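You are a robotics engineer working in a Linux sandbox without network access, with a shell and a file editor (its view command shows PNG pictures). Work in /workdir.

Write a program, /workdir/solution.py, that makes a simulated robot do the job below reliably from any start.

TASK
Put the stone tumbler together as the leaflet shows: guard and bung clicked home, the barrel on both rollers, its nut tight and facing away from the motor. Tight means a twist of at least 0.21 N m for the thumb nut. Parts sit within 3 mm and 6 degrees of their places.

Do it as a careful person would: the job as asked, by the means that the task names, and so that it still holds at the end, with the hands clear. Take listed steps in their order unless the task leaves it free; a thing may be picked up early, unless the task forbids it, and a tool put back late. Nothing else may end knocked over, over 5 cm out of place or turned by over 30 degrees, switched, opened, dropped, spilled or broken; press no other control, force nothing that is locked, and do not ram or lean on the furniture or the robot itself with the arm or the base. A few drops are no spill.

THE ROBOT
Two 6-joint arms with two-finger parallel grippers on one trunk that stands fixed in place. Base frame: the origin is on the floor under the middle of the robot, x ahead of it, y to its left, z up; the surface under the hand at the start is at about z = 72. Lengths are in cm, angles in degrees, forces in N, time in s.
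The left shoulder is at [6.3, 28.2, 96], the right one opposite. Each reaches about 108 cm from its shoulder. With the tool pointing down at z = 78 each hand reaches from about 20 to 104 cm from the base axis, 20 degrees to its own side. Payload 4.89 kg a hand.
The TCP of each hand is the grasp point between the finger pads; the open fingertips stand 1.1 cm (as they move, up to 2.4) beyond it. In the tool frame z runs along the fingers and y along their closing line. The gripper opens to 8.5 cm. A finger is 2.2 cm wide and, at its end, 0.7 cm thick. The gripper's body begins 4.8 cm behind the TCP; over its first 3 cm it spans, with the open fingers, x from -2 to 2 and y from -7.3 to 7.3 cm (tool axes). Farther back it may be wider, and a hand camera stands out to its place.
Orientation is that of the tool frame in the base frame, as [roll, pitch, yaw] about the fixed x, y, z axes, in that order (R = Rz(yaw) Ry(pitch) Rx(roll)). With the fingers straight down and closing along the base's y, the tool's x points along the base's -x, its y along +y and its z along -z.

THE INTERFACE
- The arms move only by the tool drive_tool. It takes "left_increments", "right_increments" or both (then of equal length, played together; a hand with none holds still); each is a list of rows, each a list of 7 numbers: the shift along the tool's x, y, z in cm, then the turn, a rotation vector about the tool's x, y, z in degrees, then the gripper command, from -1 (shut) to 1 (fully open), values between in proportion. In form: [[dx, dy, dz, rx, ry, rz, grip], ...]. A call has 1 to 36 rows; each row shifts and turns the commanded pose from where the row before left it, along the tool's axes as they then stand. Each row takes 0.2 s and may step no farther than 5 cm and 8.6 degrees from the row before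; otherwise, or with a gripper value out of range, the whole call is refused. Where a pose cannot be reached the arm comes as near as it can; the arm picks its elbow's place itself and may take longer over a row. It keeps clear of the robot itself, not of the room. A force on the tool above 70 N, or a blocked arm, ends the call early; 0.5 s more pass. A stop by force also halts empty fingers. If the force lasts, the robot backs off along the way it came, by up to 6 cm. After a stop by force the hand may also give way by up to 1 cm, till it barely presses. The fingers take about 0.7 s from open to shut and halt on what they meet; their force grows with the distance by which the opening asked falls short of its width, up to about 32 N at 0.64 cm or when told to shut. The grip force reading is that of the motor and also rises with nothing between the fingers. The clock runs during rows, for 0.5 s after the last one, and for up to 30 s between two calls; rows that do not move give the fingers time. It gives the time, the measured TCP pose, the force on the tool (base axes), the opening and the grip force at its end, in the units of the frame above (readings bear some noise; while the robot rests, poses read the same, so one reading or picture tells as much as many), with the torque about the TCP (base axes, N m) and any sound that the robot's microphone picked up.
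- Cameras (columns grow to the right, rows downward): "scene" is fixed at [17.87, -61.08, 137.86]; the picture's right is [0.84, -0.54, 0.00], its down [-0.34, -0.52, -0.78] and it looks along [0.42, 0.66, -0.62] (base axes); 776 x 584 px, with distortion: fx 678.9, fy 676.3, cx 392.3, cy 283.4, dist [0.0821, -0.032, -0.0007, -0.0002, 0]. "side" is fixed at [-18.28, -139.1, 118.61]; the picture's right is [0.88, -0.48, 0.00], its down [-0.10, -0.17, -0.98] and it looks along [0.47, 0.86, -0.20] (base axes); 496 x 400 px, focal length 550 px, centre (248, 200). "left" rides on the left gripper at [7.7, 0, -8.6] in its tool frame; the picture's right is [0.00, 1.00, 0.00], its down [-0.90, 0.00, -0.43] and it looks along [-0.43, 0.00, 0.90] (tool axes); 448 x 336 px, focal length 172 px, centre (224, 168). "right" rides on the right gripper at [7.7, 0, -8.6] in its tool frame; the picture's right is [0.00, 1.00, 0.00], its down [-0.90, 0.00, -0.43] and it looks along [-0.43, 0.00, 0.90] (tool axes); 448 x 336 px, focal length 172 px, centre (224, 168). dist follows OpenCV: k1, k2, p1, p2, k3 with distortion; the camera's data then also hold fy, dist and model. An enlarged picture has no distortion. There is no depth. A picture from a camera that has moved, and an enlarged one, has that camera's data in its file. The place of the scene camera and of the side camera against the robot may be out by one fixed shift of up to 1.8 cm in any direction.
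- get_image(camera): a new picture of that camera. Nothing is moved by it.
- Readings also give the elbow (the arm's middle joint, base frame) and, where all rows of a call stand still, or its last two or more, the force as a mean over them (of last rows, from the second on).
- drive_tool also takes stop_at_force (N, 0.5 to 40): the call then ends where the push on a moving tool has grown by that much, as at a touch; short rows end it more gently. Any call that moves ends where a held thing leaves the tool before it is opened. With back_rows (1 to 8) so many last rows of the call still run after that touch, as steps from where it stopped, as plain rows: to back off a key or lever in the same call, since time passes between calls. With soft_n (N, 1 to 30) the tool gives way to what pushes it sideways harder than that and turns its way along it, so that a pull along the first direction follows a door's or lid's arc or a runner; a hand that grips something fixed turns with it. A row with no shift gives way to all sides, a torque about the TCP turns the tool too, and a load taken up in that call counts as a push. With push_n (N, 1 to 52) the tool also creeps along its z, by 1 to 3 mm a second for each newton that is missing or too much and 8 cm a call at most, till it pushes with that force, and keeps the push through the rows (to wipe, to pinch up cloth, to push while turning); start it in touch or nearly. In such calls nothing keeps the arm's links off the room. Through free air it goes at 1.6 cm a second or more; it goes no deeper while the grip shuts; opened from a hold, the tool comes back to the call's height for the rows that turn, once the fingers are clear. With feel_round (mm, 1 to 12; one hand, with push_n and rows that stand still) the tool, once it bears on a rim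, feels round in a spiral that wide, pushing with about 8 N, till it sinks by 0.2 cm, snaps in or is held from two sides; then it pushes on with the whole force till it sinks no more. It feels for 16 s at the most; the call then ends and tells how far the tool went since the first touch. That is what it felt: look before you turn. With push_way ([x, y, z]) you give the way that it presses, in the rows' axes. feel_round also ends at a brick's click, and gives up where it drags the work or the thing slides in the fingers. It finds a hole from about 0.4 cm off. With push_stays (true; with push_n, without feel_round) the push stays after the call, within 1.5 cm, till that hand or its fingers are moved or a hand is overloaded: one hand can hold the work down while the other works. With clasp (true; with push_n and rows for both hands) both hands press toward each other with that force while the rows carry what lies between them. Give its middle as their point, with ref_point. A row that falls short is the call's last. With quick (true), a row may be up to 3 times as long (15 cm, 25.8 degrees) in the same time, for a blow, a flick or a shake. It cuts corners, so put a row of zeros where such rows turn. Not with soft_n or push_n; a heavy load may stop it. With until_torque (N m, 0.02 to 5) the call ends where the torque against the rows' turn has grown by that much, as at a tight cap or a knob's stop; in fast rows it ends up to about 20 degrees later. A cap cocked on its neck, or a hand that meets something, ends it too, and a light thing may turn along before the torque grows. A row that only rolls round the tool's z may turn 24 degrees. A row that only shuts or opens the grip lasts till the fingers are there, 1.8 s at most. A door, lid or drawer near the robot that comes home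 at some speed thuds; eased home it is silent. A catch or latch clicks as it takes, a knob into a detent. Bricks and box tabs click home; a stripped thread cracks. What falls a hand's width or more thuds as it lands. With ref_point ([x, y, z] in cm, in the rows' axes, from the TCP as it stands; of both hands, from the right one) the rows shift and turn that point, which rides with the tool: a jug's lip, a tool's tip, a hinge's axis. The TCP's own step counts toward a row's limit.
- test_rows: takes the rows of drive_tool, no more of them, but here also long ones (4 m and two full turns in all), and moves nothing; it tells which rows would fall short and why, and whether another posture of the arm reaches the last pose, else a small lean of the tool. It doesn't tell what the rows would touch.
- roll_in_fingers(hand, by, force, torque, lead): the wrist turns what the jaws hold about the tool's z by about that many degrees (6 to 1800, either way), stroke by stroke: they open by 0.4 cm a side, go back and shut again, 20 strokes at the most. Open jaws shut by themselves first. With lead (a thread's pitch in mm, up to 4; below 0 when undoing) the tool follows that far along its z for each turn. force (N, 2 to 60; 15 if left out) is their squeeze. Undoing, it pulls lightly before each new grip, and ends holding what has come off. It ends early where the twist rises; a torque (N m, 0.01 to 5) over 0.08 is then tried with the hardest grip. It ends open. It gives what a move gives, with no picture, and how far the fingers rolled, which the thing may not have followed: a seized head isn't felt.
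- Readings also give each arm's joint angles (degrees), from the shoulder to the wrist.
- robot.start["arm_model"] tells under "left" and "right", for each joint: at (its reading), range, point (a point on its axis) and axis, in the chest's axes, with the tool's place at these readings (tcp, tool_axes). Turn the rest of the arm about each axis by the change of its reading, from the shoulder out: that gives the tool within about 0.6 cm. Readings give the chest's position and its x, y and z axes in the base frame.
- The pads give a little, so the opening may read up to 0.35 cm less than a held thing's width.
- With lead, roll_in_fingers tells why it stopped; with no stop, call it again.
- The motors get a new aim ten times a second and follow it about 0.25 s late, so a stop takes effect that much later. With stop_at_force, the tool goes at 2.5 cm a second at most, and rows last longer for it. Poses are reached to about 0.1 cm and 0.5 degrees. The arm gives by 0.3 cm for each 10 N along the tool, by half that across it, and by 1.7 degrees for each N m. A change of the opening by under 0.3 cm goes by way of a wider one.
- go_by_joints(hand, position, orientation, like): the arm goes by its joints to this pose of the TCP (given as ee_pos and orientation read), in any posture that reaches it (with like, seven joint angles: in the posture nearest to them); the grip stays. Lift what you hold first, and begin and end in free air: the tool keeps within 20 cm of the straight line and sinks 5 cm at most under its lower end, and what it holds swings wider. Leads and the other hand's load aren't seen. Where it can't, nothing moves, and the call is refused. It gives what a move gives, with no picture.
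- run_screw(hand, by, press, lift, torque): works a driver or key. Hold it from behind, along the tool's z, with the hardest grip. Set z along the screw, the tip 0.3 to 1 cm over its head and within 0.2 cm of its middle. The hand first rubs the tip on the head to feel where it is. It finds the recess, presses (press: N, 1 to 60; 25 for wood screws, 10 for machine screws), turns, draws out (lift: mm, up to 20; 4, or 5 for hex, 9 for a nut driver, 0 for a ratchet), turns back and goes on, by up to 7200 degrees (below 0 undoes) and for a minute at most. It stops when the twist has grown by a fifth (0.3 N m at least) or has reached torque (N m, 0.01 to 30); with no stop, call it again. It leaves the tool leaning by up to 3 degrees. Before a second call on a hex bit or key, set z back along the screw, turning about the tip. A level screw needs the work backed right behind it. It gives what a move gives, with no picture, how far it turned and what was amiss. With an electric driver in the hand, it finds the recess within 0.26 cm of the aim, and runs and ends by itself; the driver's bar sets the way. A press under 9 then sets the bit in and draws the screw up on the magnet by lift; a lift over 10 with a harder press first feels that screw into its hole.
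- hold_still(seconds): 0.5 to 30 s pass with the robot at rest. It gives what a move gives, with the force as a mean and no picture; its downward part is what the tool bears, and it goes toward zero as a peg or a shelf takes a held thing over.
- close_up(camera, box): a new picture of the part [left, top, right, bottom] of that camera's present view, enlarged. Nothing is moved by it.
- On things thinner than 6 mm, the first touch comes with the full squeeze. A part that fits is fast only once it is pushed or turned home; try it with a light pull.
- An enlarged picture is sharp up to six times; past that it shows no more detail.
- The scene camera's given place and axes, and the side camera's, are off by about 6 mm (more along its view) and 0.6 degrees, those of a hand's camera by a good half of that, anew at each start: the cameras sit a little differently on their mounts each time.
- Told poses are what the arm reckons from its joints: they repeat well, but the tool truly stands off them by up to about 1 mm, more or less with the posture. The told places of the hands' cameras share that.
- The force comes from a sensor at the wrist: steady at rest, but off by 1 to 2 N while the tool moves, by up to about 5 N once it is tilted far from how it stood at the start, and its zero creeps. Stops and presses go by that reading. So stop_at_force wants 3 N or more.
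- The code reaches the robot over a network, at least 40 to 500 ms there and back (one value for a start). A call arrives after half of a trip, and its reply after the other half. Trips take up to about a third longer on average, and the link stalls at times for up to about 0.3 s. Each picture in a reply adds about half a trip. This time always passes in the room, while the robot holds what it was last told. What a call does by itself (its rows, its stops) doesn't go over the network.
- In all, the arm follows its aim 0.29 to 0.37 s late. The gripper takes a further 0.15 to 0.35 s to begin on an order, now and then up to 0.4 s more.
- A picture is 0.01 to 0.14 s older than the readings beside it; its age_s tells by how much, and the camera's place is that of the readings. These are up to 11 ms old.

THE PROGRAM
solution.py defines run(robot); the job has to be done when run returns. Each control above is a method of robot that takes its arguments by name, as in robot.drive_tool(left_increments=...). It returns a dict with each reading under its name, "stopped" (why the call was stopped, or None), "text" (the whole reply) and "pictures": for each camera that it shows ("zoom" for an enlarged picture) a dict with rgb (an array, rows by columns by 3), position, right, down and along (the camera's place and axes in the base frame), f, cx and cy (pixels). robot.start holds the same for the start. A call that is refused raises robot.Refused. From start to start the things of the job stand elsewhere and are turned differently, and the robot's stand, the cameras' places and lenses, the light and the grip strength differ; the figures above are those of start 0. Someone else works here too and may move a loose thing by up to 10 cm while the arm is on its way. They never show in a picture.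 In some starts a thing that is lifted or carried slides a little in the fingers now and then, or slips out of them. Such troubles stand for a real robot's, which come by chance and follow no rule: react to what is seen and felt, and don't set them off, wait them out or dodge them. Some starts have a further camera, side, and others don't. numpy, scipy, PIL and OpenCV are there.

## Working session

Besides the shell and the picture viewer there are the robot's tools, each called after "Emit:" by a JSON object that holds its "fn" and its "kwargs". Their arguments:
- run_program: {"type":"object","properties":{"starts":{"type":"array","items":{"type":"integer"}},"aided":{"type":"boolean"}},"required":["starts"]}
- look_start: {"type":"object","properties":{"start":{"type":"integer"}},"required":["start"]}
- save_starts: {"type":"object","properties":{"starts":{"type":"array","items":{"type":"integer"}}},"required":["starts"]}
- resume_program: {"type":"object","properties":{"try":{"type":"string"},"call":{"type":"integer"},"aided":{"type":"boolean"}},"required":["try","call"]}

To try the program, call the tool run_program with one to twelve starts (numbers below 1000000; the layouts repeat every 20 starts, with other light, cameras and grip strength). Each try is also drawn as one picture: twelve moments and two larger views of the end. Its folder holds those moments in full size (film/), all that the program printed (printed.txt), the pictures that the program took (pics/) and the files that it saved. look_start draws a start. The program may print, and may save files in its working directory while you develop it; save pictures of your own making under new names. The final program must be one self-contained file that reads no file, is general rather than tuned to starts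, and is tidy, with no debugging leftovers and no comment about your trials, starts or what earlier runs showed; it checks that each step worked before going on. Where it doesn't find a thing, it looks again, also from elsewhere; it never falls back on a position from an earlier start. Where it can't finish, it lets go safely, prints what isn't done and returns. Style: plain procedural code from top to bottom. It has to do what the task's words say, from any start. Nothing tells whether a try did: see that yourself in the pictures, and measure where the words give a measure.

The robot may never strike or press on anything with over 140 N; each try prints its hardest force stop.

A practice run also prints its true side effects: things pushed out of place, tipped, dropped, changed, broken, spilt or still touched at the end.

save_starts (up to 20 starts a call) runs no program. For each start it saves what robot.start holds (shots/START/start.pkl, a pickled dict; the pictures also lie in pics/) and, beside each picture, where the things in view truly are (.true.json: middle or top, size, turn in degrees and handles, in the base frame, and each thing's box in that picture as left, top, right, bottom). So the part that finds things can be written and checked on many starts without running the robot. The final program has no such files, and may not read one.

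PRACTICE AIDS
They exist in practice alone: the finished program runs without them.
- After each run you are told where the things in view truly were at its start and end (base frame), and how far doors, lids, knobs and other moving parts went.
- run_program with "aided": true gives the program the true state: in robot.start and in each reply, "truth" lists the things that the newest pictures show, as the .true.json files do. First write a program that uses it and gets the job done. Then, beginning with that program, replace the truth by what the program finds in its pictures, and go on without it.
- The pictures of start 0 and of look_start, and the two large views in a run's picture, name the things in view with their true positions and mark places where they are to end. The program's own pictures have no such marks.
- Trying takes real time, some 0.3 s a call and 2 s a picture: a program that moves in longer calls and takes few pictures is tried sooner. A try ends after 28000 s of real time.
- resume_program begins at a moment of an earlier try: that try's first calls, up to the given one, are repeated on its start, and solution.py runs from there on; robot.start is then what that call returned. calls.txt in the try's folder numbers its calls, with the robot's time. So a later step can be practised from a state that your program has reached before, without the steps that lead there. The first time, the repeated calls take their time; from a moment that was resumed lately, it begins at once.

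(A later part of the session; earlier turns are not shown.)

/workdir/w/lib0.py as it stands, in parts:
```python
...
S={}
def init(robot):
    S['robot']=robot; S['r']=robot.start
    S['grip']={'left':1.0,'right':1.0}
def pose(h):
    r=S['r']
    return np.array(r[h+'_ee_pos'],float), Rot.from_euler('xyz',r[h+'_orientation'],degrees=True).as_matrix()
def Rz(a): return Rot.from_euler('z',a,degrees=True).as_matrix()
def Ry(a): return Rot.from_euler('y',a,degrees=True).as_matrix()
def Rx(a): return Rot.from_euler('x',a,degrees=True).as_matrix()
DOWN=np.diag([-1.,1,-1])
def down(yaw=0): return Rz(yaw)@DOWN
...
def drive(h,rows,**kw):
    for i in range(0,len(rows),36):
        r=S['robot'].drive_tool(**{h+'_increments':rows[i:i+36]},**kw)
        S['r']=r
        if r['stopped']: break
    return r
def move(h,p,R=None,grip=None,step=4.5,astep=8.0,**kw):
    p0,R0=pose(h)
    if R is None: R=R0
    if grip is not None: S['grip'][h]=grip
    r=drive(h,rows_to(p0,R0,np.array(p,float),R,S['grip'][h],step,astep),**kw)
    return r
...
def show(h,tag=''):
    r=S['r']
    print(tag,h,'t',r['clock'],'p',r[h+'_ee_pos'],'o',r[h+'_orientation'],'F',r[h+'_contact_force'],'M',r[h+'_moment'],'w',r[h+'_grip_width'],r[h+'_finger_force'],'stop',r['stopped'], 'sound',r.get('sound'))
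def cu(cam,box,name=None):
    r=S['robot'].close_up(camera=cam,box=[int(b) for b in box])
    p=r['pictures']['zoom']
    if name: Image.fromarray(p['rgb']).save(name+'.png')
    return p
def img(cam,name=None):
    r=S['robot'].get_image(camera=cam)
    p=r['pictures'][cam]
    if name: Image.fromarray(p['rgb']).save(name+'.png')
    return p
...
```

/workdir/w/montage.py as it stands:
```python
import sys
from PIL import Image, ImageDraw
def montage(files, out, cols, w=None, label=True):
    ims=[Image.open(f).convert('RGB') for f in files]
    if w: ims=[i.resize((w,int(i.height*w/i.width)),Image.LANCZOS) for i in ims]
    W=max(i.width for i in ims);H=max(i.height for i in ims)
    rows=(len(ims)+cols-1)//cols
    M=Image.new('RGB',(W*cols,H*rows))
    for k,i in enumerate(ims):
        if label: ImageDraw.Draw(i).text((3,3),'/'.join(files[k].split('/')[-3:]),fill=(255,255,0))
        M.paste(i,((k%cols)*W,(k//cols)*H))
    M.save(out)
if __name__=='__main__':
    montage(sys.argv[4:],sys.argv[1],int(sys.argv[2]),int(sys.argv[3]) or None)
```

View /workdir/w/m1.png

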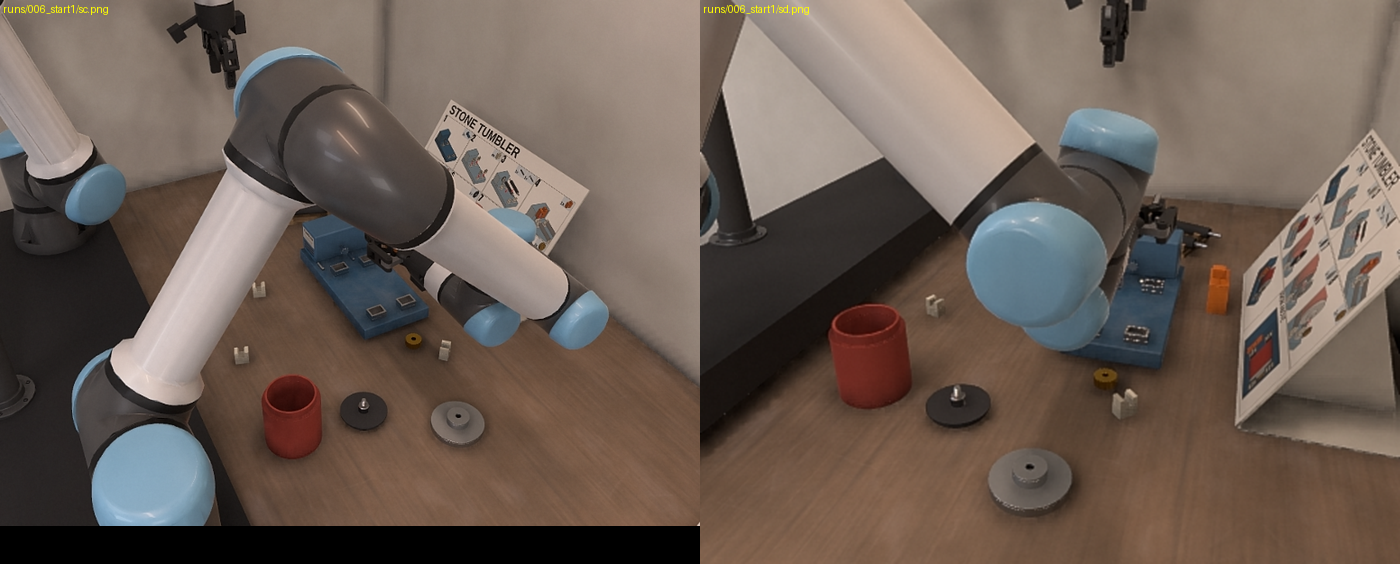

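```bash
cd /workdir && cat > w/vis0.py <<'EOF'
import numpy as np, cv2, json, glob
from PIL import Image
from scipy.spatial.transform import Rotation as Rot
from scipy.optimize import least_squares
def rot(v): return Rot.from_rotvec(np.radians(v)).as_matrix()
def load(run):
    out=[]
    for f in sorted(glob.glob(run+'/pics/*zoom.json')):
        if 'true' in f: continue
        c=json.load(open(f)); 
        out.append(dict(rgb=np.array(Image.open(f[:-5]+'.png').convert('RGB')),C=np.array(c['position']),A=Rot.from_matrix(np.array([c['right'],c['down'],c['along']]).T).as_matrix(),f=c['f'],c=np.array([c['cx'],c['cy']]),name=f))
    return out
def corrected(pic,cal):
    q=dict(pic); q['C']=pic['C']+pic['A']@cal[:3]; q['A']=pic['A']@rot(cal[3:]); return q
def project(pic,P):
    d=(P-pic['C'])@pic['A']
    return pic['c']+pic['f']*d[...,:2]/d[...,2:]-0.5
def seg(a,b,n=12):
    a,b=np.array(a,float),np.array(b,float)
    t=np.linspace(.12,.88,n)[:,None]
    return np.hstack([a+t*(b-a),np.tile((b-a)/np.linalg.norm(b-a),(n,1))])
def rect(x0,x1,y0,y1,z,n=12):
    c=[(x0,y0,z),(x1,y0,z),(x1,y1,z),(x0,y1,z)]
    return np.vstack([seg(c[i],c[(i+1)%4],n) for i in range(4)])
def posts(x0,x1,y0,y1,z0,z1,n=10):
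    return np.vstack([seg((x,y,z0),(x,y,z1),n) for x in (x0,x1) for y in (y0,y1)])
def circle(r,z,n=60):
    a=np.linspace(0,2*np.pi,n,endpoint=False)
    return np.c_[r*np.cos(a),r*np.sin(a),np.full(n,z),-np.sin(a),np.cos(a),np.zeros(n)]
def outline(r,z0,z1,eye,n=14):
    d=np.hypot(*eye[:2]); a=np.arctan2(eye[1],eye[0]); b=np.arccos(min(1,r/d))
    return np.vstack([seg((r*np.cos(t),r*np.sin(t),z0),(r*np.cos(t),r*np.sin(t),z1),n) for t in (a-b,a+b)])
def hidden(solids,P,eye,eps=0.03):
    D=eye-P; D=np.where(abs(D)<1e-9,1e-9,D); out=np.zeros(len(P),bool)
    for s in solids:
        if len(s)==6:
            lo=np.array(s[0::2])+eps; hi=np.array(s[1::2])-eps
            a,b=(lo-P)/D,(hi-P)/D
            out|=np.maximum(np.minimum(a,b).max(1),0)<np.minimum(np.maximum(a,b).min(1),1)
        else:
            r,z0,z1,bore=s
            a,b=(z0+eps-P[:,2])/D[:,2],(z1-eps-P[:,2])/D[:,2]
            A=(D[:,:2]**2).sum(1); m=-(P[:,:2]*D[:,:2]).sum(1)/A; d2=((P[:,:2]+m[:,None]*D[:,:2])**2).sum(1)
            h=np.sqrt(np.maximum((r-eps)**2-d2,0)/A)
            t0=np.maximum(np.maximum(np.minimum(a,b),m-h),0); t1=np.minimum(np.minimum(np.maximum(a,b),m+h),1)
            g=np.sqrt(np.maximum((bore+eps)**2-d2,0)/A) if bore else 0
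            out|=(t0<t1)&((t0<m-g)|(t1>m+g))
    return out
def edges(model,pose,pic):
    p,R=pose; eye=(pic['C']-p)@R
    E=np.vstack([model['edges']]+[outline(*d,eye) for d in model.get('drums',[])])
    return E,eye
def measure(pic,uv,nrm,reach):
    if 'lab' not in pic: pic['lab']=cv2.GaussianBlur(np.sqrt(pic['rgb'].astype(np.float32)/255),(0,0),0.8)
    s=np.arange(-reach-1,reach+1.01,0.5); tan=nrm[:,::-1]*[1,-1]
    prof=0
    for k in (-1.5,0,1.5):
        xy=(uv[:,None]+s[None,:,None]*nrm[:,None]+k*tan[:,None]).astype(np.float32)
        prof=prof+cv2.remap(pic['lab'],xy[...,0],xy[...,1],cv2.INTER_LINEAR,borderMode=cv2.BORDER_REPLICATE)/3
    g=np.linalg.norm(prof[:,2:]-prof[:,:-2],axis=2); s=s[1:-1]
    peak=(g[:,1:-1]>=g[:,:-2])&(g[:,1:-1]>g[:,2:])
    sc=np.where(peak,np.minimum(g[:,1:-1],.12)*np.exp(-.5*(s[1:-1]/(.6*reach))**2),0)
    k=sc.argmax(1)+1; i=np.arange(len(k))
    a,b,c=g[i,k-1],g[i,k],g[i,k+1]
    off=s[k]+0.25*(a-c)/np.minimum(a-2*b+c,-1e-9)
    ok=sc.max(1)>0
    return np.where(ok,off,0),np.where(ok,b,0)
def fit(build,x0,pics,sig,reaches=(20,12,8,5,3,3),draw=None):
    """build(x)-> list per picture of (cal,[(model,pose)])"""
    x=np.array(x0,float); x0=x.copy()
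    for reach in reaches:
        obs=[]
        for pi,(cal,items) in enumerate(build(x)):
            pic=corrected(pics[pi],cal)
            for mi,(m,(p,R)) in enumerate(items):
                E,eye=edges(m,(p,R),pic); W=p+E[:,:3]@R.T
                v=np.ones(len(E),bool)
                for m2,(p2,R2) in items: v&=~hidden(m2['solids'],(W-p2)@R2,(pic['C']-p2)@R2)
                uv=project(pic,W); t=project(pic,W+.01*E[:,3:]@R.T)-uv
                n=t[:,::-1]*[1,-1]/np.linalg.norm(t,axis=1)[:,None]
                v&=(uv>3).all(1)&(uv<[444,332]).all(1)
                if not v.any(): continue
                off,st=measure(pic,uv[v],n[v],reach); pics[pi]['lab']=pic['lab']
                w=np.clip((st-.012)/.04,0,1)
                obs.append((pi,mi,v,uv[v]+off[:,None]*n[v],n[v],w))
        def res(x):
            B=build(x); r=[]
            for pi,mi,v,uv,n,w in obs:
                pic=corrected(pics[pi],B[pi][0]); m,(p,R)=B[pi][1][mi]
                E,_=edges(m,(p,R),pic)
                r.append(w*((project(pic,p+E[v,:3]@R.T)-uv)*n).sum(1))
            return np.concatenate(r+[(x-x0)/sig])
        s=least_squares(res,x,loss='cauchy',f_scale=reach/4,max_nfev=6); x=s.x
    print('median res',np.median(abs(s.fun)), len(s.fun))
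    if draw:
        ims=[]
        for pi,(cal,items) in enumerate(build(x)):
            pic=corrected(pics[pi],cal); im=cv2.resize(pic['rgb'],None,fx=1.5,fy=1.5,interpolation=cv2.INTER_CUBIC)
            for o in obs:
                if o[0]!=pi: continue
                m,(p,R)=items[o[1]]; E,_=edges(m,(p,R),pic)
                for q,u,n,w in zip(project(pic,p+E[o[2],:3]@R.T),o[3],o[4],o[5]):
                    cv2.circle(im,tuple(np.round(((q+.5)*1.5-.5)*8).astype(int)),10,(0,255,0) if w>.3 and abs((q-u)@n)<1 else (255,0,255),-1,cv2.LINE_AA,3)
            ims.append(im)
        while len(ims)%3: ims.append(ims[0]*0)
        Image.fromarray(np.vstack([np.hstack(ims[i:i+3]) for i in range(0,len(ims),3)])).save(draw)
    return x
def tri(pics,uvs):
    A=np.zeros((3,3));b=np.zeros(3)
    for pic,uv in zip(pics,uvs):
        d=pic['A']@np.r_[(np.array(uv)-pic['c'])/pic['f'],1]; d/=np.linalg.norm(d)
        M=np.eye(3)-np.outer(d,d); A+=M; b+=M@pic['C']
    return np.linalg.solve(A,b)
def onz(pic,uv,z):
    d=pic['A']@np.r_[(np.array(uv)-pic['c'])/pic['f'],1]
    return pic['C']+d*(z-pic['C'][2])/d[2]
EOF
cat > w/g1.py <<'EOF'
import sys; sys.path.insert(0,'w')
from vis0 import *
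np.set_printoptions(precision=3,suppress=True,linewidth=200)
P=load('runs/004_start0'); Q=load('runs/005_start0')
k=448/600
# socket 0 corners: top view P[6], 45 view P[7]
for a,b in (((882-600,70),(279,197)),((1043-600,70),(411,197)),((884-600,305),(280,317)),((1033-600,305),(402,317))):
    print(tri([P[6],P[7]],[np.array(a)*k,np.array(b)*k])-[71.5,11.3,72])
for a,b in (((1445-1200,524-450),(849-600,647-450)),((1598-1200,758-450),(974-600,769-450))):
    print(tri([P[10],P[11]],[np.array(a)*k,np.array(b)*k])-[71.5,11.3,72])
for uv,z in (((14,70),75),((72,354),75),((470,96),75),((440,342),75),((536,49),81.5),((474,374),81.5),((416,93),75.3),((464,105),75.3),((402,249),75.3),((445,260),75.3)):
    print(uv,onz(Q[0],np.array(uv)*k,z)-[71.5,11.3,72])
EOF
python3 w/g1.py
```

```text
[-4.433  2.275  4.281]
[-4.433  4.532  4.281]
[-1.372  2.27   4.256]
[-1.373  4.54   4.258]
[ -4.436 -12.734   4.285]
[ -1.37  -10.476   4.308]
(14, 70) [ -6.692 -13.781   3.   ]
(72, 354) [  6.966 -13.859   3.   ]
(470, 96) [-5.71   8.107  3.   ]
(440, 342) [6.222 8.196 3.   ]
(536, 49) [-5.761  8.348  9.5  ]
(474, 374) [6.283 8.05  9.5  ]
(416, 93) [-5.763  5.41   3.3  ]
(464, 105) [-5.294  7.784  3.3  ]
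(402, 249) [1.119 5.391 3.3  ]
(445, 260) [1.671 7.799 3.3  ]
```

```bash
cd /workdir && cat > w/g2.py <<'EOF'
import sys; sys.path.insert(0,'w')
from vis0 import *
np.set_printoptions(precision=3,suppress=True,linewidth=200)
P=load('runs/004_start0'); Q=load('runs/005_start0')
names='sx y0 y1 ox oy ix iy sz bx by0 by1 bz mx my0 my1 mz  fx fy fyaw  kx ky kyaw kw kd kh ks kt kb  gx gy gyaw gw gd gh nw n0 n1 nh'.split()
v0=[3.2,-11.75,3.25,1.54,1.14,1.24,.84,4.3, 7,-14.25,14.25,3,6,8,14,9.5, 71.5,11.3,0, 51.6,6.8,-29,1.2,.8,2.7,.45,.65,1.5, 59.8,33.3,-47,3.1,1.45,5.2,.8,-.75,1.25,6.6]
def frame(d):
    E=[];S=[(-d['bx'],d['bx'],d['by0'],d['by1'],0,d['bz']),(-d['mx'],d['mx'],d['my0'],d['my1'],d['bz'],d['mz'])]
    for x in (-d['sx'],d['sx']):
        for y in (d['y0'],d['y1']):
            E+=[rect(x-d['ox'],x+d['ox'],y-d['oy'],y+d['oy'],d['sz']),rect(x-d['ix'],x+d['ix'],y-d['iy'],y+d['iy'],d['sz'],6)]
    E+=[rect(*S[0][:4],d['bz'],20),rect(*S[1][:4],d['mz'],10)]
    return dict(edges=np.vstack(E),solids=S)
def block(d):
    w,t,h,s,c,b=d['kw'],d['kd'],d['kh'],d['ks'],d['kt'],d['kb']
    E=[rect(-t,t,c,w,h),rect(-t,t,-w,-c,h),posts(-t,t,-w,w,0,h),rect(-t,t,-w,w,0),posts(-t,t,-s,s,b,h-.3,6),seg((t,-s,b),(t,s,b),5),seg((-t,-s,b),(-t,s,b),5)]
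    return dict(edges=np.vstack(E),solids=[(-t,t,-w,w,0,b),(-t,t,s+.1,w,0,h),(-t,t,-w,-s-.1,0,h)])
def guard(d):
    w,t,h=d['gw'],d['gd'],d['gh']; k=(d['n0'],d['n1'],-d['nw'],d['nw'])
    return dict(edges=np.vstack([rect(-t,t,-w,w,h),posts(-t,t,-w,w,0,h),seg((-t,w,0),(t,w,0)),seg((-t,-w,0),(t,-w,0)),rect(*k,d['nh']),posts(*k,h,d['nh'])]),solids=[(-t,t,-w,w,0,h),(*k,h,d['nh'])])
pics=P+Q[:1]
def build(x):
    d=dict(zip(names,x[6:])); cal=x[:6]
    F=(frame(d),(np.array([d['fx'],d['fy'],72]),rot([0,0,d['fyaw']])))
    K=(block(d),(np.array([d['kx'],d['ky'],72]),rot([0,0,d['kyaw']])))
    G=(guard(d),(np.array([d['gx'],d['gy'],72]),rot([0,0,d['gyaw']])))
    return [(cal,[K])]*3+[(cal,[G])]*3+[(cal,[F])]*10
sig=np.r_[[.3]*3,[.4]*3,[.3]*len(v0)]
for n in ('fyaw','kyaw','gyaw'): sig[6+names.index(n)]=1
x=fit(build,np.r_[np.zeros(6),v0],pics,sig/3,reaches=(30,20,14,10,6,4,3,3),draw='w/m1.png')
print(x[:6]); print({n:round(float(v),3) for n,v in zip(names,x[6:])})
np.save('w/cal0_left.npy',x[:6])
EOF
time python3 w/g2.py; python3 -c "
from PIL import Image
i=Image.open('/workdir/w/m1.png'); i.resize((i.width*2//3,i.height*2//3),Image.LANCZOS).save('/workdir/w/m1.png')"
```

```text
median res 0.2945855812516056 2142
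[-0.193 -0.365 -0.141 -0.338  0.023 -0.363]
{'sx': 3.201, 'y0': -11.76, 'y1': 3.24, 'ox': 1.405, 'oy': 1.144, 'ix': 1.404, 'iy': 1.143, 'sz': 4.245, 'bx': 6.955, 'by0': -14.229, 'by1': 14.25, 'bz': 2.876, 'mx': 6.243, 'my0': 7.864, 'my1': 14.0, 'mz': 9.372, 'fx': 71.376, 'fy': 11.258, 'fyaw': 0.116, 'kx': 51.648, 'ky': 6.798, 'kyaw': -28.636, 'kw': 1.196, 'kd': 0.801, 'kh': 2.581, 'ks': 0.464, 'kt': 0.422, 'kb': 1.489, 'gx': 59.78, 'gy': 33.318, 'gyaw': -46.707, 'gw': 3.095, 'gd': 1.446, 'gh': 4.893, 'nw': 0.795, 'n0': -0.789, 'n1': 1.306, 'nh': 6.429}
real	0m6.464s
user	0m9.156s
sys	0m0.132s
```

View /workdir/w/m1.png

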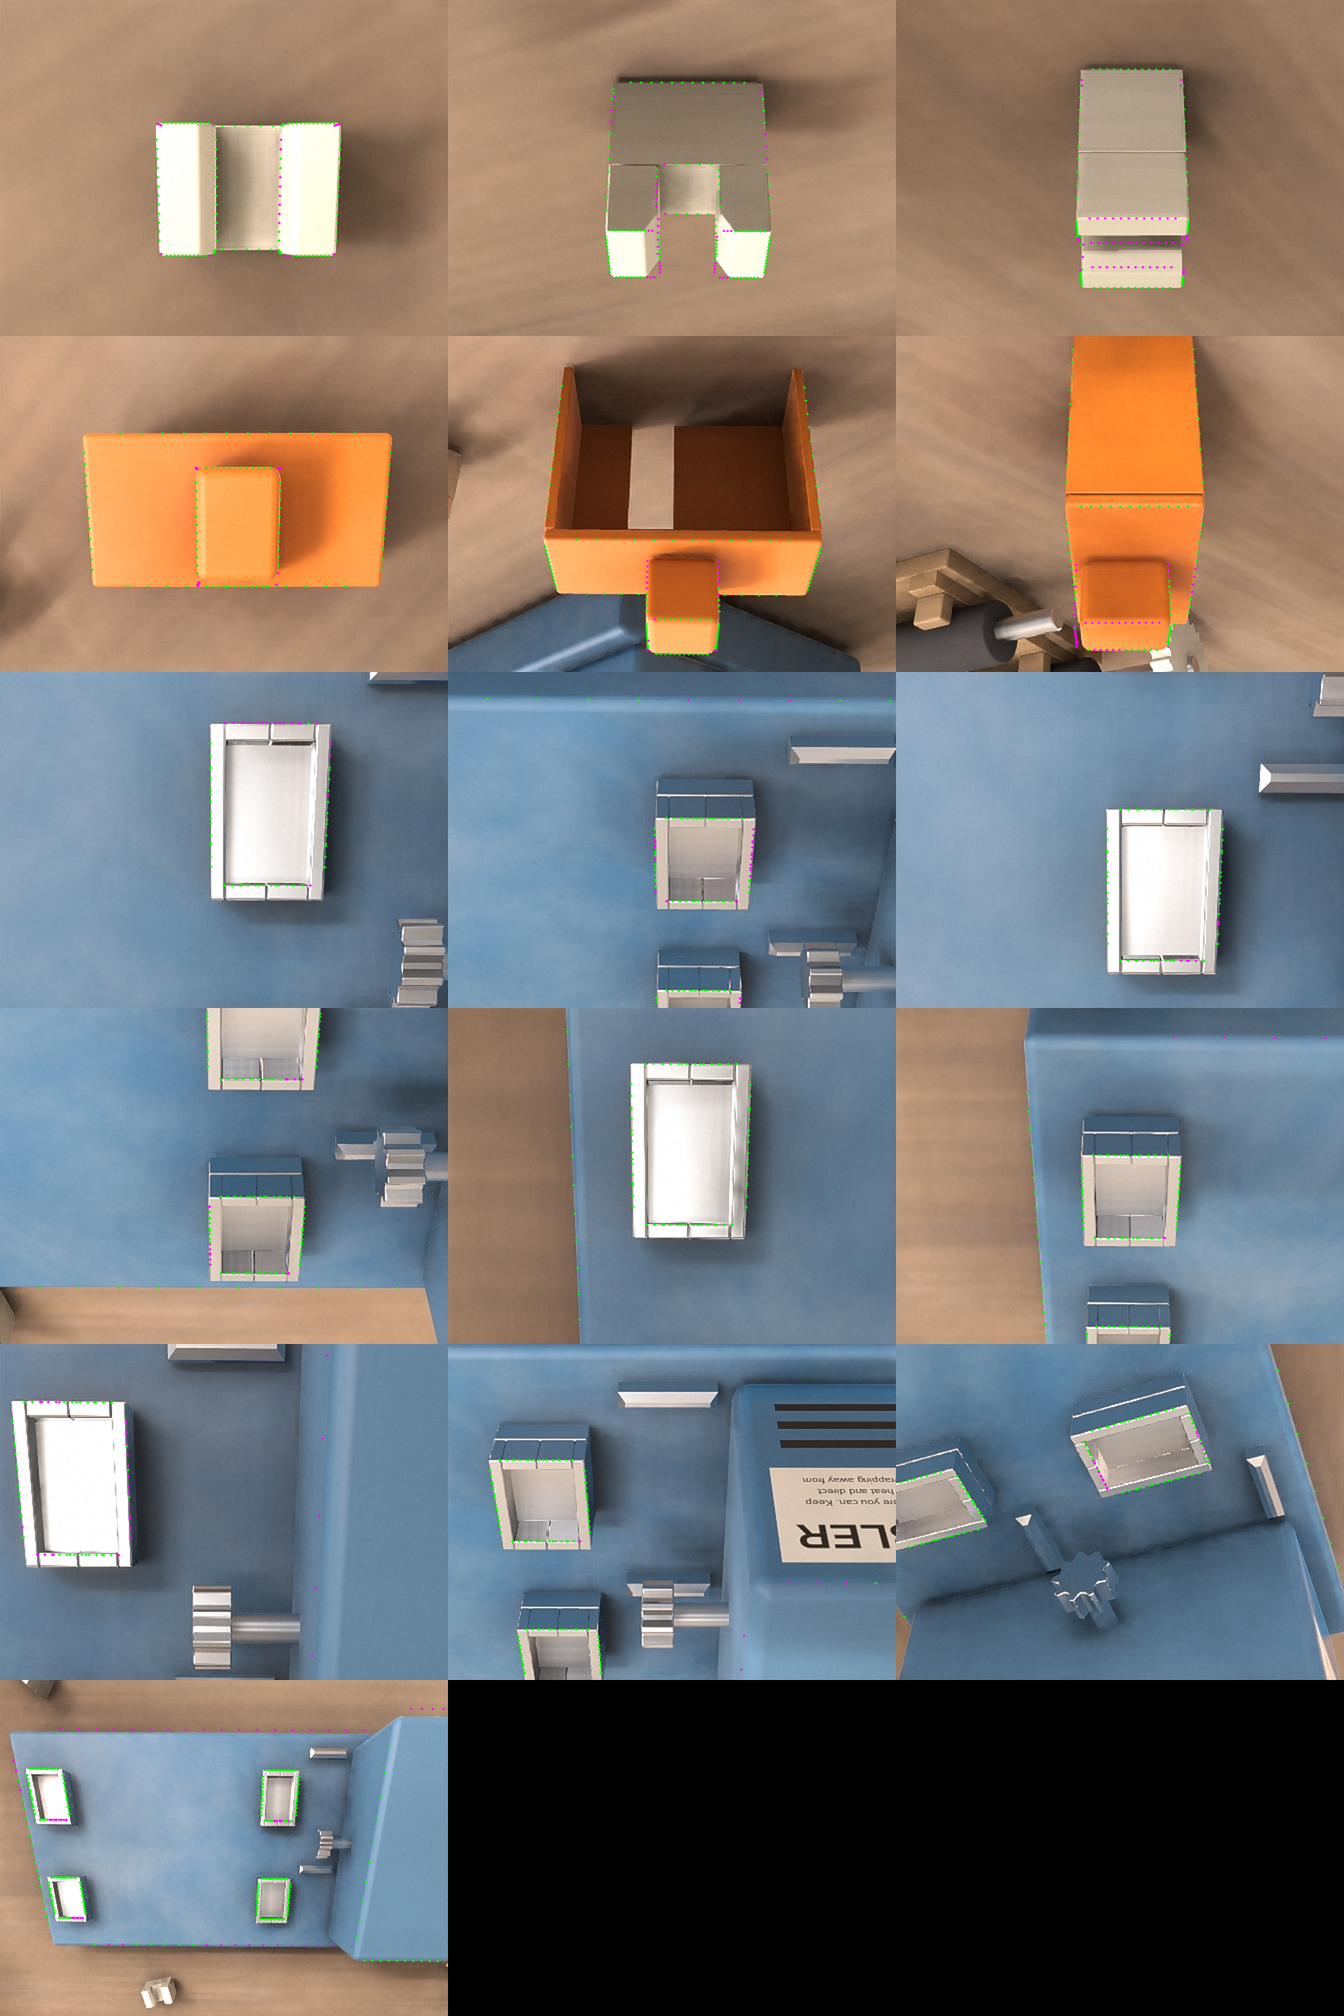

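```bash
cd /workdir && python3 - <<'EOF'
s=open('w/g2.py').read()
s=s.replace("E+=[rect(x-d['ox'],x+d['ox'],y-d['oy'],y+d['oy'],d['sz']),rect(x-d['ix'],x+d['ix'],y-d['iy'],y+d['iy'],d['sz'],6)]","E+=[rect(x-d['ox'],x+d['ox'],y-d['oy'],y+d['oy'],d['sz'])]+([rect(x-d['ix'],x+d['ix'],y-d['iy'],y+d['iy'],d['sz'],6)] if INNER else [])")
s=s.replace("x=fit(build,np.r_[np.zeros(6),v0],pics,sig/3,reaches=(30,20,14,10,6,4,3,3),draw='w/m1.png')","""v0[names.index('kh')]=2.65;v0[names.index('gh')]=5;v0[names.index('nh')]=6.5
INNER=False
x=fit(build,np.r_[[-.19,-.365,-.1,-.1,0,-.36],v0],pics,sig/3,reaches=(12,10,6,4,3,3))
print(x[:6]); print({n:round(float(v),3) for n,v in zip(names,x[6:])})
INNER=True
x=fit(build,x,pics,sig/3,reaches=(4,3,3),draw='w/m1.png')""")
open('w/g2.py','w').write(s)
EOF
python3 w/g2.py
cat > w/g3.py <<'EOF'
import sys; sys.path.insert(0,'w')
from vis0 import *
np.set_printoptions(precision=3,suppress=True,linewidth=200)
Q=load('runs/005_start0')
D=dict(bx=61.1,by=-9.3,br=3.9,bh=.9,bh0=.6,hr=.8,hh=2.2,sr=.4,sh=3.5,pr=3.57,
 lx=59.5,ly=-23.5,lr=4.25,lh=1.3,kr=1.8,kh=2.5,lo=.47,
 nx=58.1,ny=-36.2,nr=1.45,nh=1.6,no=.45,
 tx=79,ty=-17.7,tr=4.5,th=8.8,mr=3.9,mh=10,mi=3.6)
names=list(D)
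def build(x):
    d=dict(zip(names,x[6:])); cal=x[:6]; I=np.eye(3)
    B=dict(edges=np.vstack([circle(d['br'],d['bh']),circle(d['br'],d['bh0']),circle(d['hr'],d['hh'],30),circle(d['hr'],d['bh'],30),circle(d['pr'],0)]),drums=[(d['hr'],d['bh'],d['hh']),(d['sr'],d['hh'],d['sh'])],solids=[(d['br'],d['bh0'],d['bh'],0),(d['hr'],0,d['hh'],0),(d['sr'],0,d['sh'],0),(d['pr'],0,d['bh'],0)])
    L=dict(edges=np.vstack([circle(d['lr'],d['lh']),circle(d['lr'],0),circle(d['kr'],d['kh'],40),circle(d['kr'],d['lh'],40),circle(d['lo'],d['kh'],30)]),drums=[(d['lr'],0,d['lh']),(d['kr'],d['lh'],d['kh'])],solids=[(d['lr'],0,d['lh'],0),(d['kr'],0,d['kh'],0)])
    N=dict(edges=np.vstack([circle(d['nr'],d['nh']),circle(d['no'],d['nh'],30)]),solids=[(d['nr'],0,d['nh'],0)])
    T=dict(edges=np.vstack([circle(d['tr'],d['th']),circle(d['tr'],0),circle(d['mr'],d['mh']),circle(d['mi'],d['mh'])]),drums=[(d['tr'],0,d['th']),(d['mr'],d['th'],d['mh'])],solids=[(d['tr'],0,d['th'],0),(d['mr'],0,d['mh'],0)])
    o=[]
    for m,k in ((B,'b'),(L,'l'),(N,'n'),(T,'t')): o+=[(cal,[(m,(np.array([d[k+'x'],d[k+'y'],72]),I))])]*3
    return o
sig=np.r_[[.3]*3,[.4]*3,[.05]*len(D)]
x=fit(build,np.r_[np.zeros(6),list(D.values())],Q[5:17],sig/30,reaches=(20,14,10))
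x=fit(build,x,Q[5:17],sig/2,reaches=(10,8,6,4,3,3),draw='w/m2.png')
print(x[:6]); print({n:round(float(v),3) for n,v in zip(names,x[6:])})
EOF
python3 w/g3.py; python3 -c "
from PIL import Image
i=Image.open('/workdir/w/m2.png'); i.resize((i.width*2//3,i.height*2//3),Image.LANCZOS).save('/workdir/w/m2.png')"
```

```text
median res 0.29620930040812027 1772
[-0.19  -0.361 -0.132 -0.325 -0.006 -0.365]
{'sx': 3.2, 'y0': -11.757, 'y1': 3.244, 'ox': 1.543, 'oy': 1.143, 'ix': 1.24, 'iy': 0.84, 'sz': 4.247, 'bx': 6.981, 'by0': -14.246, 'by1': 14.25, 'bz': 2.732, 'mx': 6.05, 'my0': 7.81, 'my1': 14.0, 'mz': 9.506, 'fx': 71.516, 'fy': 11.247, 'fyaw': 0.087, 'kx': 51.651, 'ky': 6.793, 'kyaw': -28.639, 'kw': 1.195, 'kd': 0.801, 'kh': 2.579, 'ks': 0.464, 'kt': 0.643, 'kb': 1.485, 'gx': 59.778, 'gy': 33.311, 'gyaw': -46.685, 'gw': 3.094, 'gd': 1.446, 'gh': 4.889, 'nw': 0.795, 'n0': -0.789, 'n1': 1.306, 'nh': 6.426}
median res 0.3303866766028278 2147
[-0.186 -0.356 -0.129 -0.32  -0.031 -0.36 ]
{'sx': 3.203, 'y0': -11.758, 'y1': 3.243, 'ox': 1.545, 'oy': 1.143, 'ix': 1.262, 'iy': 0.872, 'sz': 4.251, 'bx': 6.977, 'by0': -14.247, 'by1': 14.25, 'bz': 2.735, 'mx': 6.047, 'my0': 7.807, 'my1': 14.0, 'mz': 9.512, 'fx': 71.516, 'fy': 11.242, 'fyaw': 0.072, 'kx': 51.653, 'ky': 6.789, 'kyaw': -28.648, 'kw': 1.196, 'kd': 0.801, 'kh': 2.58, 'ks': 0.463, 'kt': 0.643, 'kb': 1.486, 'gx': 59.778, 'gy': 33.305, 'gyaw': -46.683, 'gw': 3.094, 'gd': 1.445, 'gh': 4.889, 'nw': 0.795, 'n0': -0.789, 'n1': 1.305, 'nh': 6.424}
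median res 0.5668235041895782 1963
median res 0.277408658223924 1968
[-0.265 -0.035  0.631 -0.046  0.021  0.262]
{'bx': 61.077, 'by': -9.248, 'br': 3.879, 'bh': 1.049, 'bh0': 0.751, 'hr': 0.9, 'hh': 2.125, 'sr': 0.398, 'sh': 3.5, 'pr': 3.417, 'lx': 59.494, 'ly': -23.452, 'lr': 4.243, 'lh': 1.172, 'kr': 1.778, 'kh': 2.461, 'lo': 0.462, 'nx': 58.007, 'ny': -36.211, 'nr': 1.412, 'nh': 1.535, 'no': 0.443, 'tx': 78.934, 'ty': -17.687, 'tr': 4.48, 'th': 8.742, 'mr': 3.886, 'mh': 9.958, 'mi': 3.598}
```

View /workdir/w/m2.png

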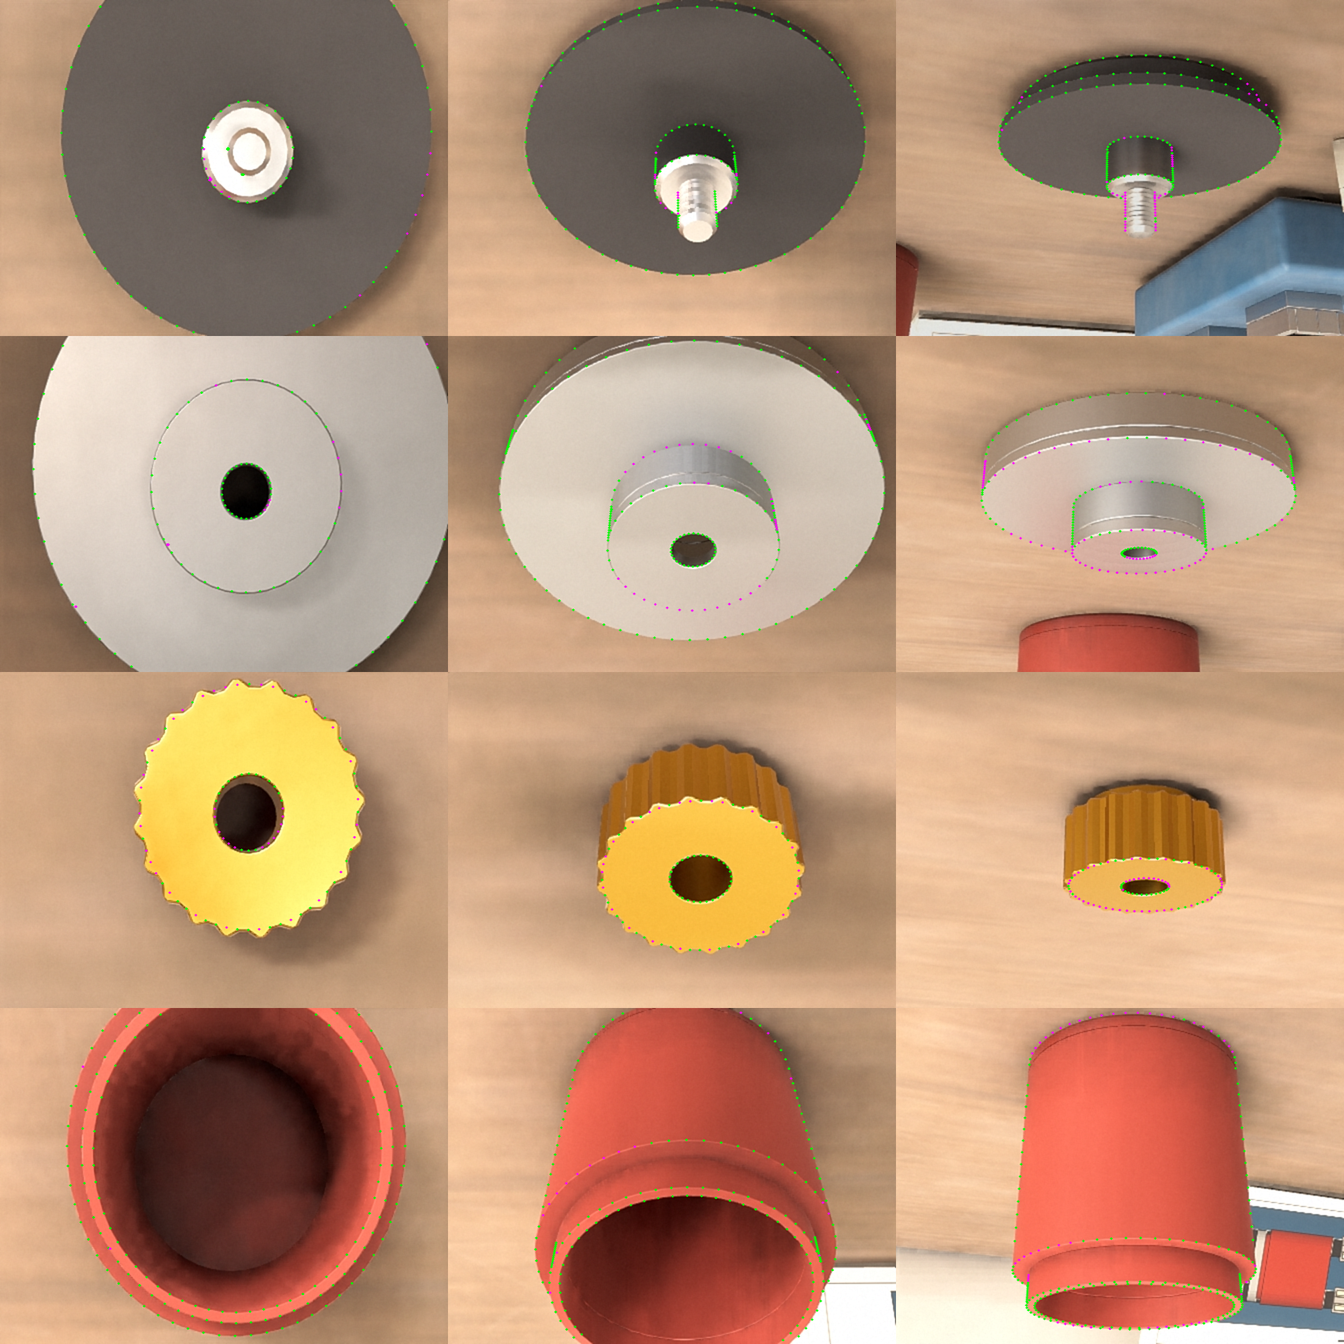

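```bash
cd /workdir && cat > w/g4.py <<'EOF'
import sys; sys.path.insert(0,'w')
from vis0 import *
np.set_printoptions(precision=3,suppress=True,linewidth=200)
P=load('runs/004_start0');Q=load('runs/005_start0'); cal=np.load('w/cal0_left.npy')
D=dict(px=76.1,py=34.7,pz=74.5,pyaw=-18,gx=77.5,gy=40.85,gz=74.5,gyaw=-18,r=1.1,h=6.5,sr=.4,s=8.8,g0=-11,g1=-10.2,gr=1.7)
names=list(D)
def build(x):
    d=dict(zip(names,x)); r,h=d['r'],d['h']
    A=dict(edges=np.vstack([circle(r,h,40),circle(r,-h,40),circle(d['sr'],d['s'],20),circle(d['sr'],-d['s'],20)]),drums=[(r,-h,h),(d['sr'],h,d['s']),(d['sr'],-d['s'],-h)],solids=[(r,-h,h,0),(d['sr'],-d['s'],d['s'],0)])
    B=dict(edges=np.vstack([circle(r,h,40),circle(r,-h,40),circle(d['sr'],d['s'],20),circle(d['gr'],d['g0']),circle(d['gr'],d['g1'])]),drums=[(r,-h,h),(d['sr'],h,d['s']),(d['sr'],d['g1'],-h)],solids=[(r,-h,h,0),(d['sr'],-10,d['s'],0),(d['gr'],d['g0'],d['g1'],0)])
    return [(cal,[(A,(np.array([d['px'],d['py'],d['pz']]),rot([0,0,d['pyaw']])@rot([0,90,0]))),(B,(np.array([d['gx'],d['gy'],d['gz']]),rot([0,0,d['gyaw']])@rot([0,90,0])))])]*4
sig=np.array([.5]*len(D))
x=fit(build,list(D.values()),Q[1:5],sig,reaches=(20,14,10,8,6,4,3,3),draw='w/m2.png')
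print({n:round(float(v),3) for n,v in zip(names,x)})
k=448/600; O=np.array([71.516,11.242,72])
P=[corrected(p,cal) for p in P];Q=[corrected(p,cal) for p in Q]
print('rail near inner-bottom', onz(P[12],np.array([825-600,922-900])*k,75)-O, onz(P[12],np.array([981-600,922-900])*k,75)-O)
print('rail near 45', tri([P[13],Q[0]],[np.array([228,965-900])*k,np.array([416,93])*k])-O)
print('rail far', onz(P[8],np.array([486,572-450])*k,75.2)-O, onz(P[8],np.array([486,612-450])*k,75.2)-O)
print('pinion',tri([P[12],P[13]],[np.array([858-600,1280-900])*k,np.array([260,1262-900])*k])-O,tri([P[12],P[13]],[np.array([910-600,1280-900])*k,np.array([302,1262-900])*k])-O)
print('slot',[ (onz(P[4],np.array(uv)*k,72)-[59.778,33.305,72])@rot([0,0,-46.68]) for uv in ((847-600,571-450),(903-600,571-450),(780-600,571-450),(1047-600,571-450))])
EOF
python3 w/g4.py; python3 -c "
from PIL import Image
i=Image.open('/workdir/w/m2.png'); i.crop((0,0,i.width,i.height//2)).save('/workdir/w/m2.png')"
```

```text
median res 0.3210091615646239 919
{'px': 76.177, 'py': 34.687, 'pz': 74.368, 'pyaw': -18.373, 'gx': 78.183, 'gy': 40.779, 'gz': 74.329, 'gyaw': -18.259, 'r': 1.091, 'h': 6.415, 'sr': 0.312, 's': 8.771, 'g0': -10.733, 'g1': -10.732, 'gr': 1.94}
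rail near inner-bottom [-5.629  5.176  3.   ] [-5.649  7.605  3.   ]
rail near 45 [-6.023  5.176  3.233]
rail far [0.791 5.157 3.2  ] [1.321 5.195 3.2  ]
pinion [-0.627  5.731  5.509] [-0.634  6.535  5.512]
slot [array([ 1.141, -1.415,  0.   ]), array([ 1.127, -0.225,  0.   ]), array([ 1.158, -2.842,  0.   ]), array([1.092, 2.828, 0.   ])]
```

View /workdir/w/m2.png

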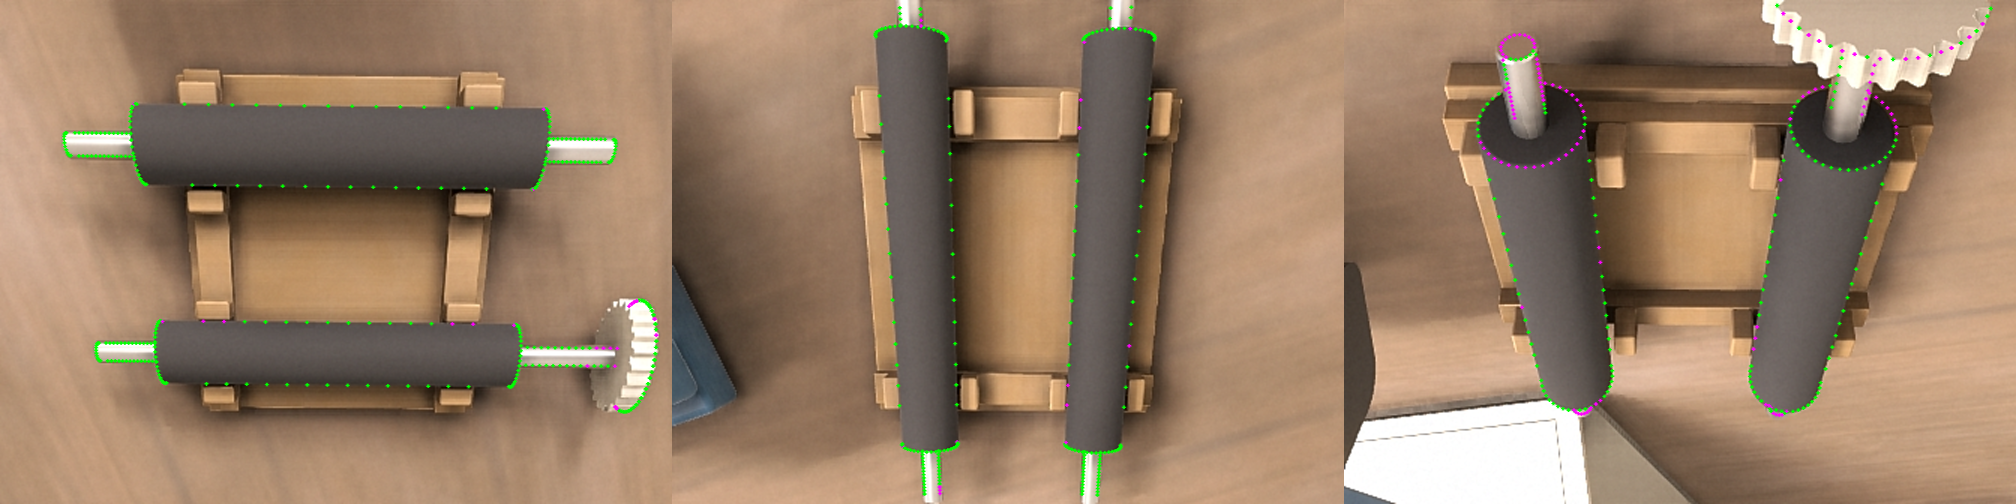

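```bash
cd /workdir && cat > w/e1.py <<'EOF'
def run(robot):
    init(robot)
    import os; print(os.getcwd(), os.path.exists('/workdir/w/lib0.py'))
    z=[0,0,0,0,0,0,1]
    move('left',[55,20,100],down(0)); show('left','end'); drive('left',[z]); show('left','z1'); drive('left',[z]); show('left','z2')
    p,R=pose('left')
    drive('left',[[0,4.5,0,0,0,8,1]]*3); show('left','end'); drive('left',[[0,-4.5,0,0,0,-8,1]]*1); show('left','end');drive('left',[z]*3); show('left','z')
    for i in range(10): drive('left',[[0.02,0,0,0,0,0,1]]); 
    show('left','ten times .02')
    move('left',[55,20,100],down(0)); drive('left',[z]*3)
    h='right'
    Rr=Rx(65)@down(-90)@Rz(180)
    Rr=Rz(90)@Ry(-64.5)@DOWN
    r=robot.go_by_joints(hand=h,position=[55,-12,106],orientation=list(map(float,Rot.from_matrix(Rr).as_euler('xyz',degrees=True))))
    S['r']=r; drive(h,[z]*3)
    for yaw in (0,90):
      for g in (1,-0.2,-1):
        move('left',[55,20,100],down(yaw),grip=g); drive('left',[[0,0,0,0,0,0,g]]*4); show('left',f'{yaw} {g}')
        if yaw==0 and g==-0.2: continue
        cu(h,[164,100,284,190],f'g_{yaw}_{g}')
        if yaw==0: img('left',f'own_{g}')
EOF
cat w/lib0.py w/e1.py > solution.py
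```

```text
(no output)
```

Emit:
{"fn": "run_program", "kwargs": {"starts": [0]}}

```text
start 0: the program ran to its end; ended at 48 s after 39 calls; force stops 0; side effects: none; picture: runs/007_start0/film.png
truly, at the start (base frame, cm): bearing block middle [51.6, 6.8, 73.4], turned -29.0 degrees; bearing block middle [83.1, 5.1, 73.4], turned -167.0 degrees; bearing block middle [55.5, 26.2, 73.4], turned -95.0 degrees; bearing block middle [60.8, -1.7, 73.4], turned 141.0 degrees; geared roller middle [77.1, 41.2, 74.5], turned -108.0 degrees; plain roller middle [76.1, 34.7, 74.5], turned -108.0 degrees; tumbler barrel middle [79.0, -17.7, 77.0], turned -21.0 degrees; barrel lid middle [59.5, -23.5, 73.2], turned -67.0 degrees; gear guard middle [59.8, 33.3, 75.3], turned -47.0 degrees; rubber bung middle [61.1, -9.3, 73.7], turned 4.0 degrees; thumb nut middle [58.1, -36.2, 72.8], turned -14.0 degrees; tumbler frame middle [71.5, 11.3, 76.7], turned -90.0 degrees; roller cradle middle [77.2, 37.8, 73.2], turned -108.0 degrees
truly, at the end (base frame, cm): bearing block middle [51.6, 6.8, 73.4], turned -29.0 degrees; bearing block middle [83.1, 5.1, 73.4], turned -167.0 degrees; bearing block middle [55.5, 26.2, 73.4], turned -95.0 degrees; bearing block middle [60.8, -1.7, 73.4], turned 141.0 degrees; geared roller middle [77.1, 41.2, 74.5], turned -108.0 degrees; plain roller middle [76.1, 34.7, 74.5], turned -108.0 degrees; tumbler barrel middle [79.0, -17.7, 77.0], turned -21.0 degrees; barrel lid middle [59.5, -23.5, 73.2], turned -67.0 degrees; gear guard middle [59.8, 33.3, 75.3], turned -47.0 degrees; rubber bung middle [61.1, -9.3, 73.7], turned 4.0 degrees; thumb nut middle [58.1, -36.2, 72.8], turned -14.0 degrees; tumbler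 frame middle [71.5, 11.3, 76.7], turned -90.0 degrees; roller cradle middle [77.2, 37.8, 73.2], turned -108.0 degrees
/workdir/runs/007_start0 True
end left t 1.4 p [55.01, 19.91, 99.94] o [179.8, 0.0, -179.9] F [-0.3, 0.4, 0.1] M [-0.07, -0.04, -0.01] w 8.52 0.1 stop None sound None
z1 left t 2.4 p [55.0, 19.94, 99.96] o [180.0, 0.0, -179.9] F [-0.6, 0.8, -0.1] M [-0.12, -0.08, -0.02] w 8.52 0.0 stop None sound None
z2 left t 3.4 p [55.0, 19.94, 99.96] o [180.0, 0.0, -179.9] F [-0.3, 0.8, -0.1] M [-0.12, -0.04, -0.01] w 8.52 0.1 stop None sound None
end left t 4.8 p [56.88, 33.27, 100.02] o [-179.9, -0.1, 155.9] F [-0.7, -0.2, -0.4] M [0.02, -0.11, 0.0] w 8.52 0.1 stop None sound None
end left t 5.8 p [55.04, 29.16, 99.96] o [179.9, -0.2, 164.0] F [-0.2, 0.3, -0.9] M [-0.07, -0.01, -0.01] w 8.52 0.0 stop None sound None
z left t 7.3 p [55.05, 29.17, 99.97] o [-180.0, -0.2, 163.9] F [-0.4, 0.5, -0.4] M [-0.05, -0.05, -0.01] w 8.52 0.1 stop None sound None
ten times .02 left t 17.4 p [54.89, 29.2, 99.99] o [-180.0, -0.2, 163.9] F [0.3, 0.8, -0.5] M [-0.11, 0.03, -0.01] w 8.52 0.2 stop None sound None
0 1 left t 27.7 p [55.04, 19.94, 100.02] o [179.9, 0.1, -179.7] F [-0.2, 0.1, -0.7] M [-0.02, -0.03, -0.01] w 8.52 0.1 stop None sound None
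0 -0.2 left t 31.6 p [54.99, 20.07, 100.04] o [-179.7, -0.2, -180.0] F [-0.1, 0.1, 0.2] M [-0.02, -0.02, -0.01] w 3.4 0.0 stop None sound None
0 -1 left t 35.1 p [55.0, 20.03, 99.93] o [179.9, 0.1, 180.0] F [-0.6, -0.1, 0.3] M [0.0, -0.08, 0.0] w 0.0 25.7 stop None sound None
90 1 left t 40.5 p [54.99, 19.96, 100.02] o [-179.9, 0.2, -90.2] F [-1.0, 0.2, -0.5] M [-0.03, -0.13, -0.01] w 8.52 0.1 stop None sound None
90 -0.2 left t 44.1 p [54.99, 19.96, 100.03] o [180.0, -0.1, -89.8] F [-0.8, 0.2, 0.1] M [-0.03, -0.11, 0.0] w 3.44 0.0 stop None sound None
90 -1 left t 47.8 p [55.05, 20.06, 100.02] o [180.0, -0.1, -89.8] F [-0.6, 0.2, -0.3] M [-0.02, -0.11, 0.0] w 0.0 23.6 stop None sound None
```

```bash
cd /workdir && d=runs/007_start0; python3 w/montage.py w/m1.png 4 480 $d/g_*.png $d/own*.png
```

```text
(no output)
```

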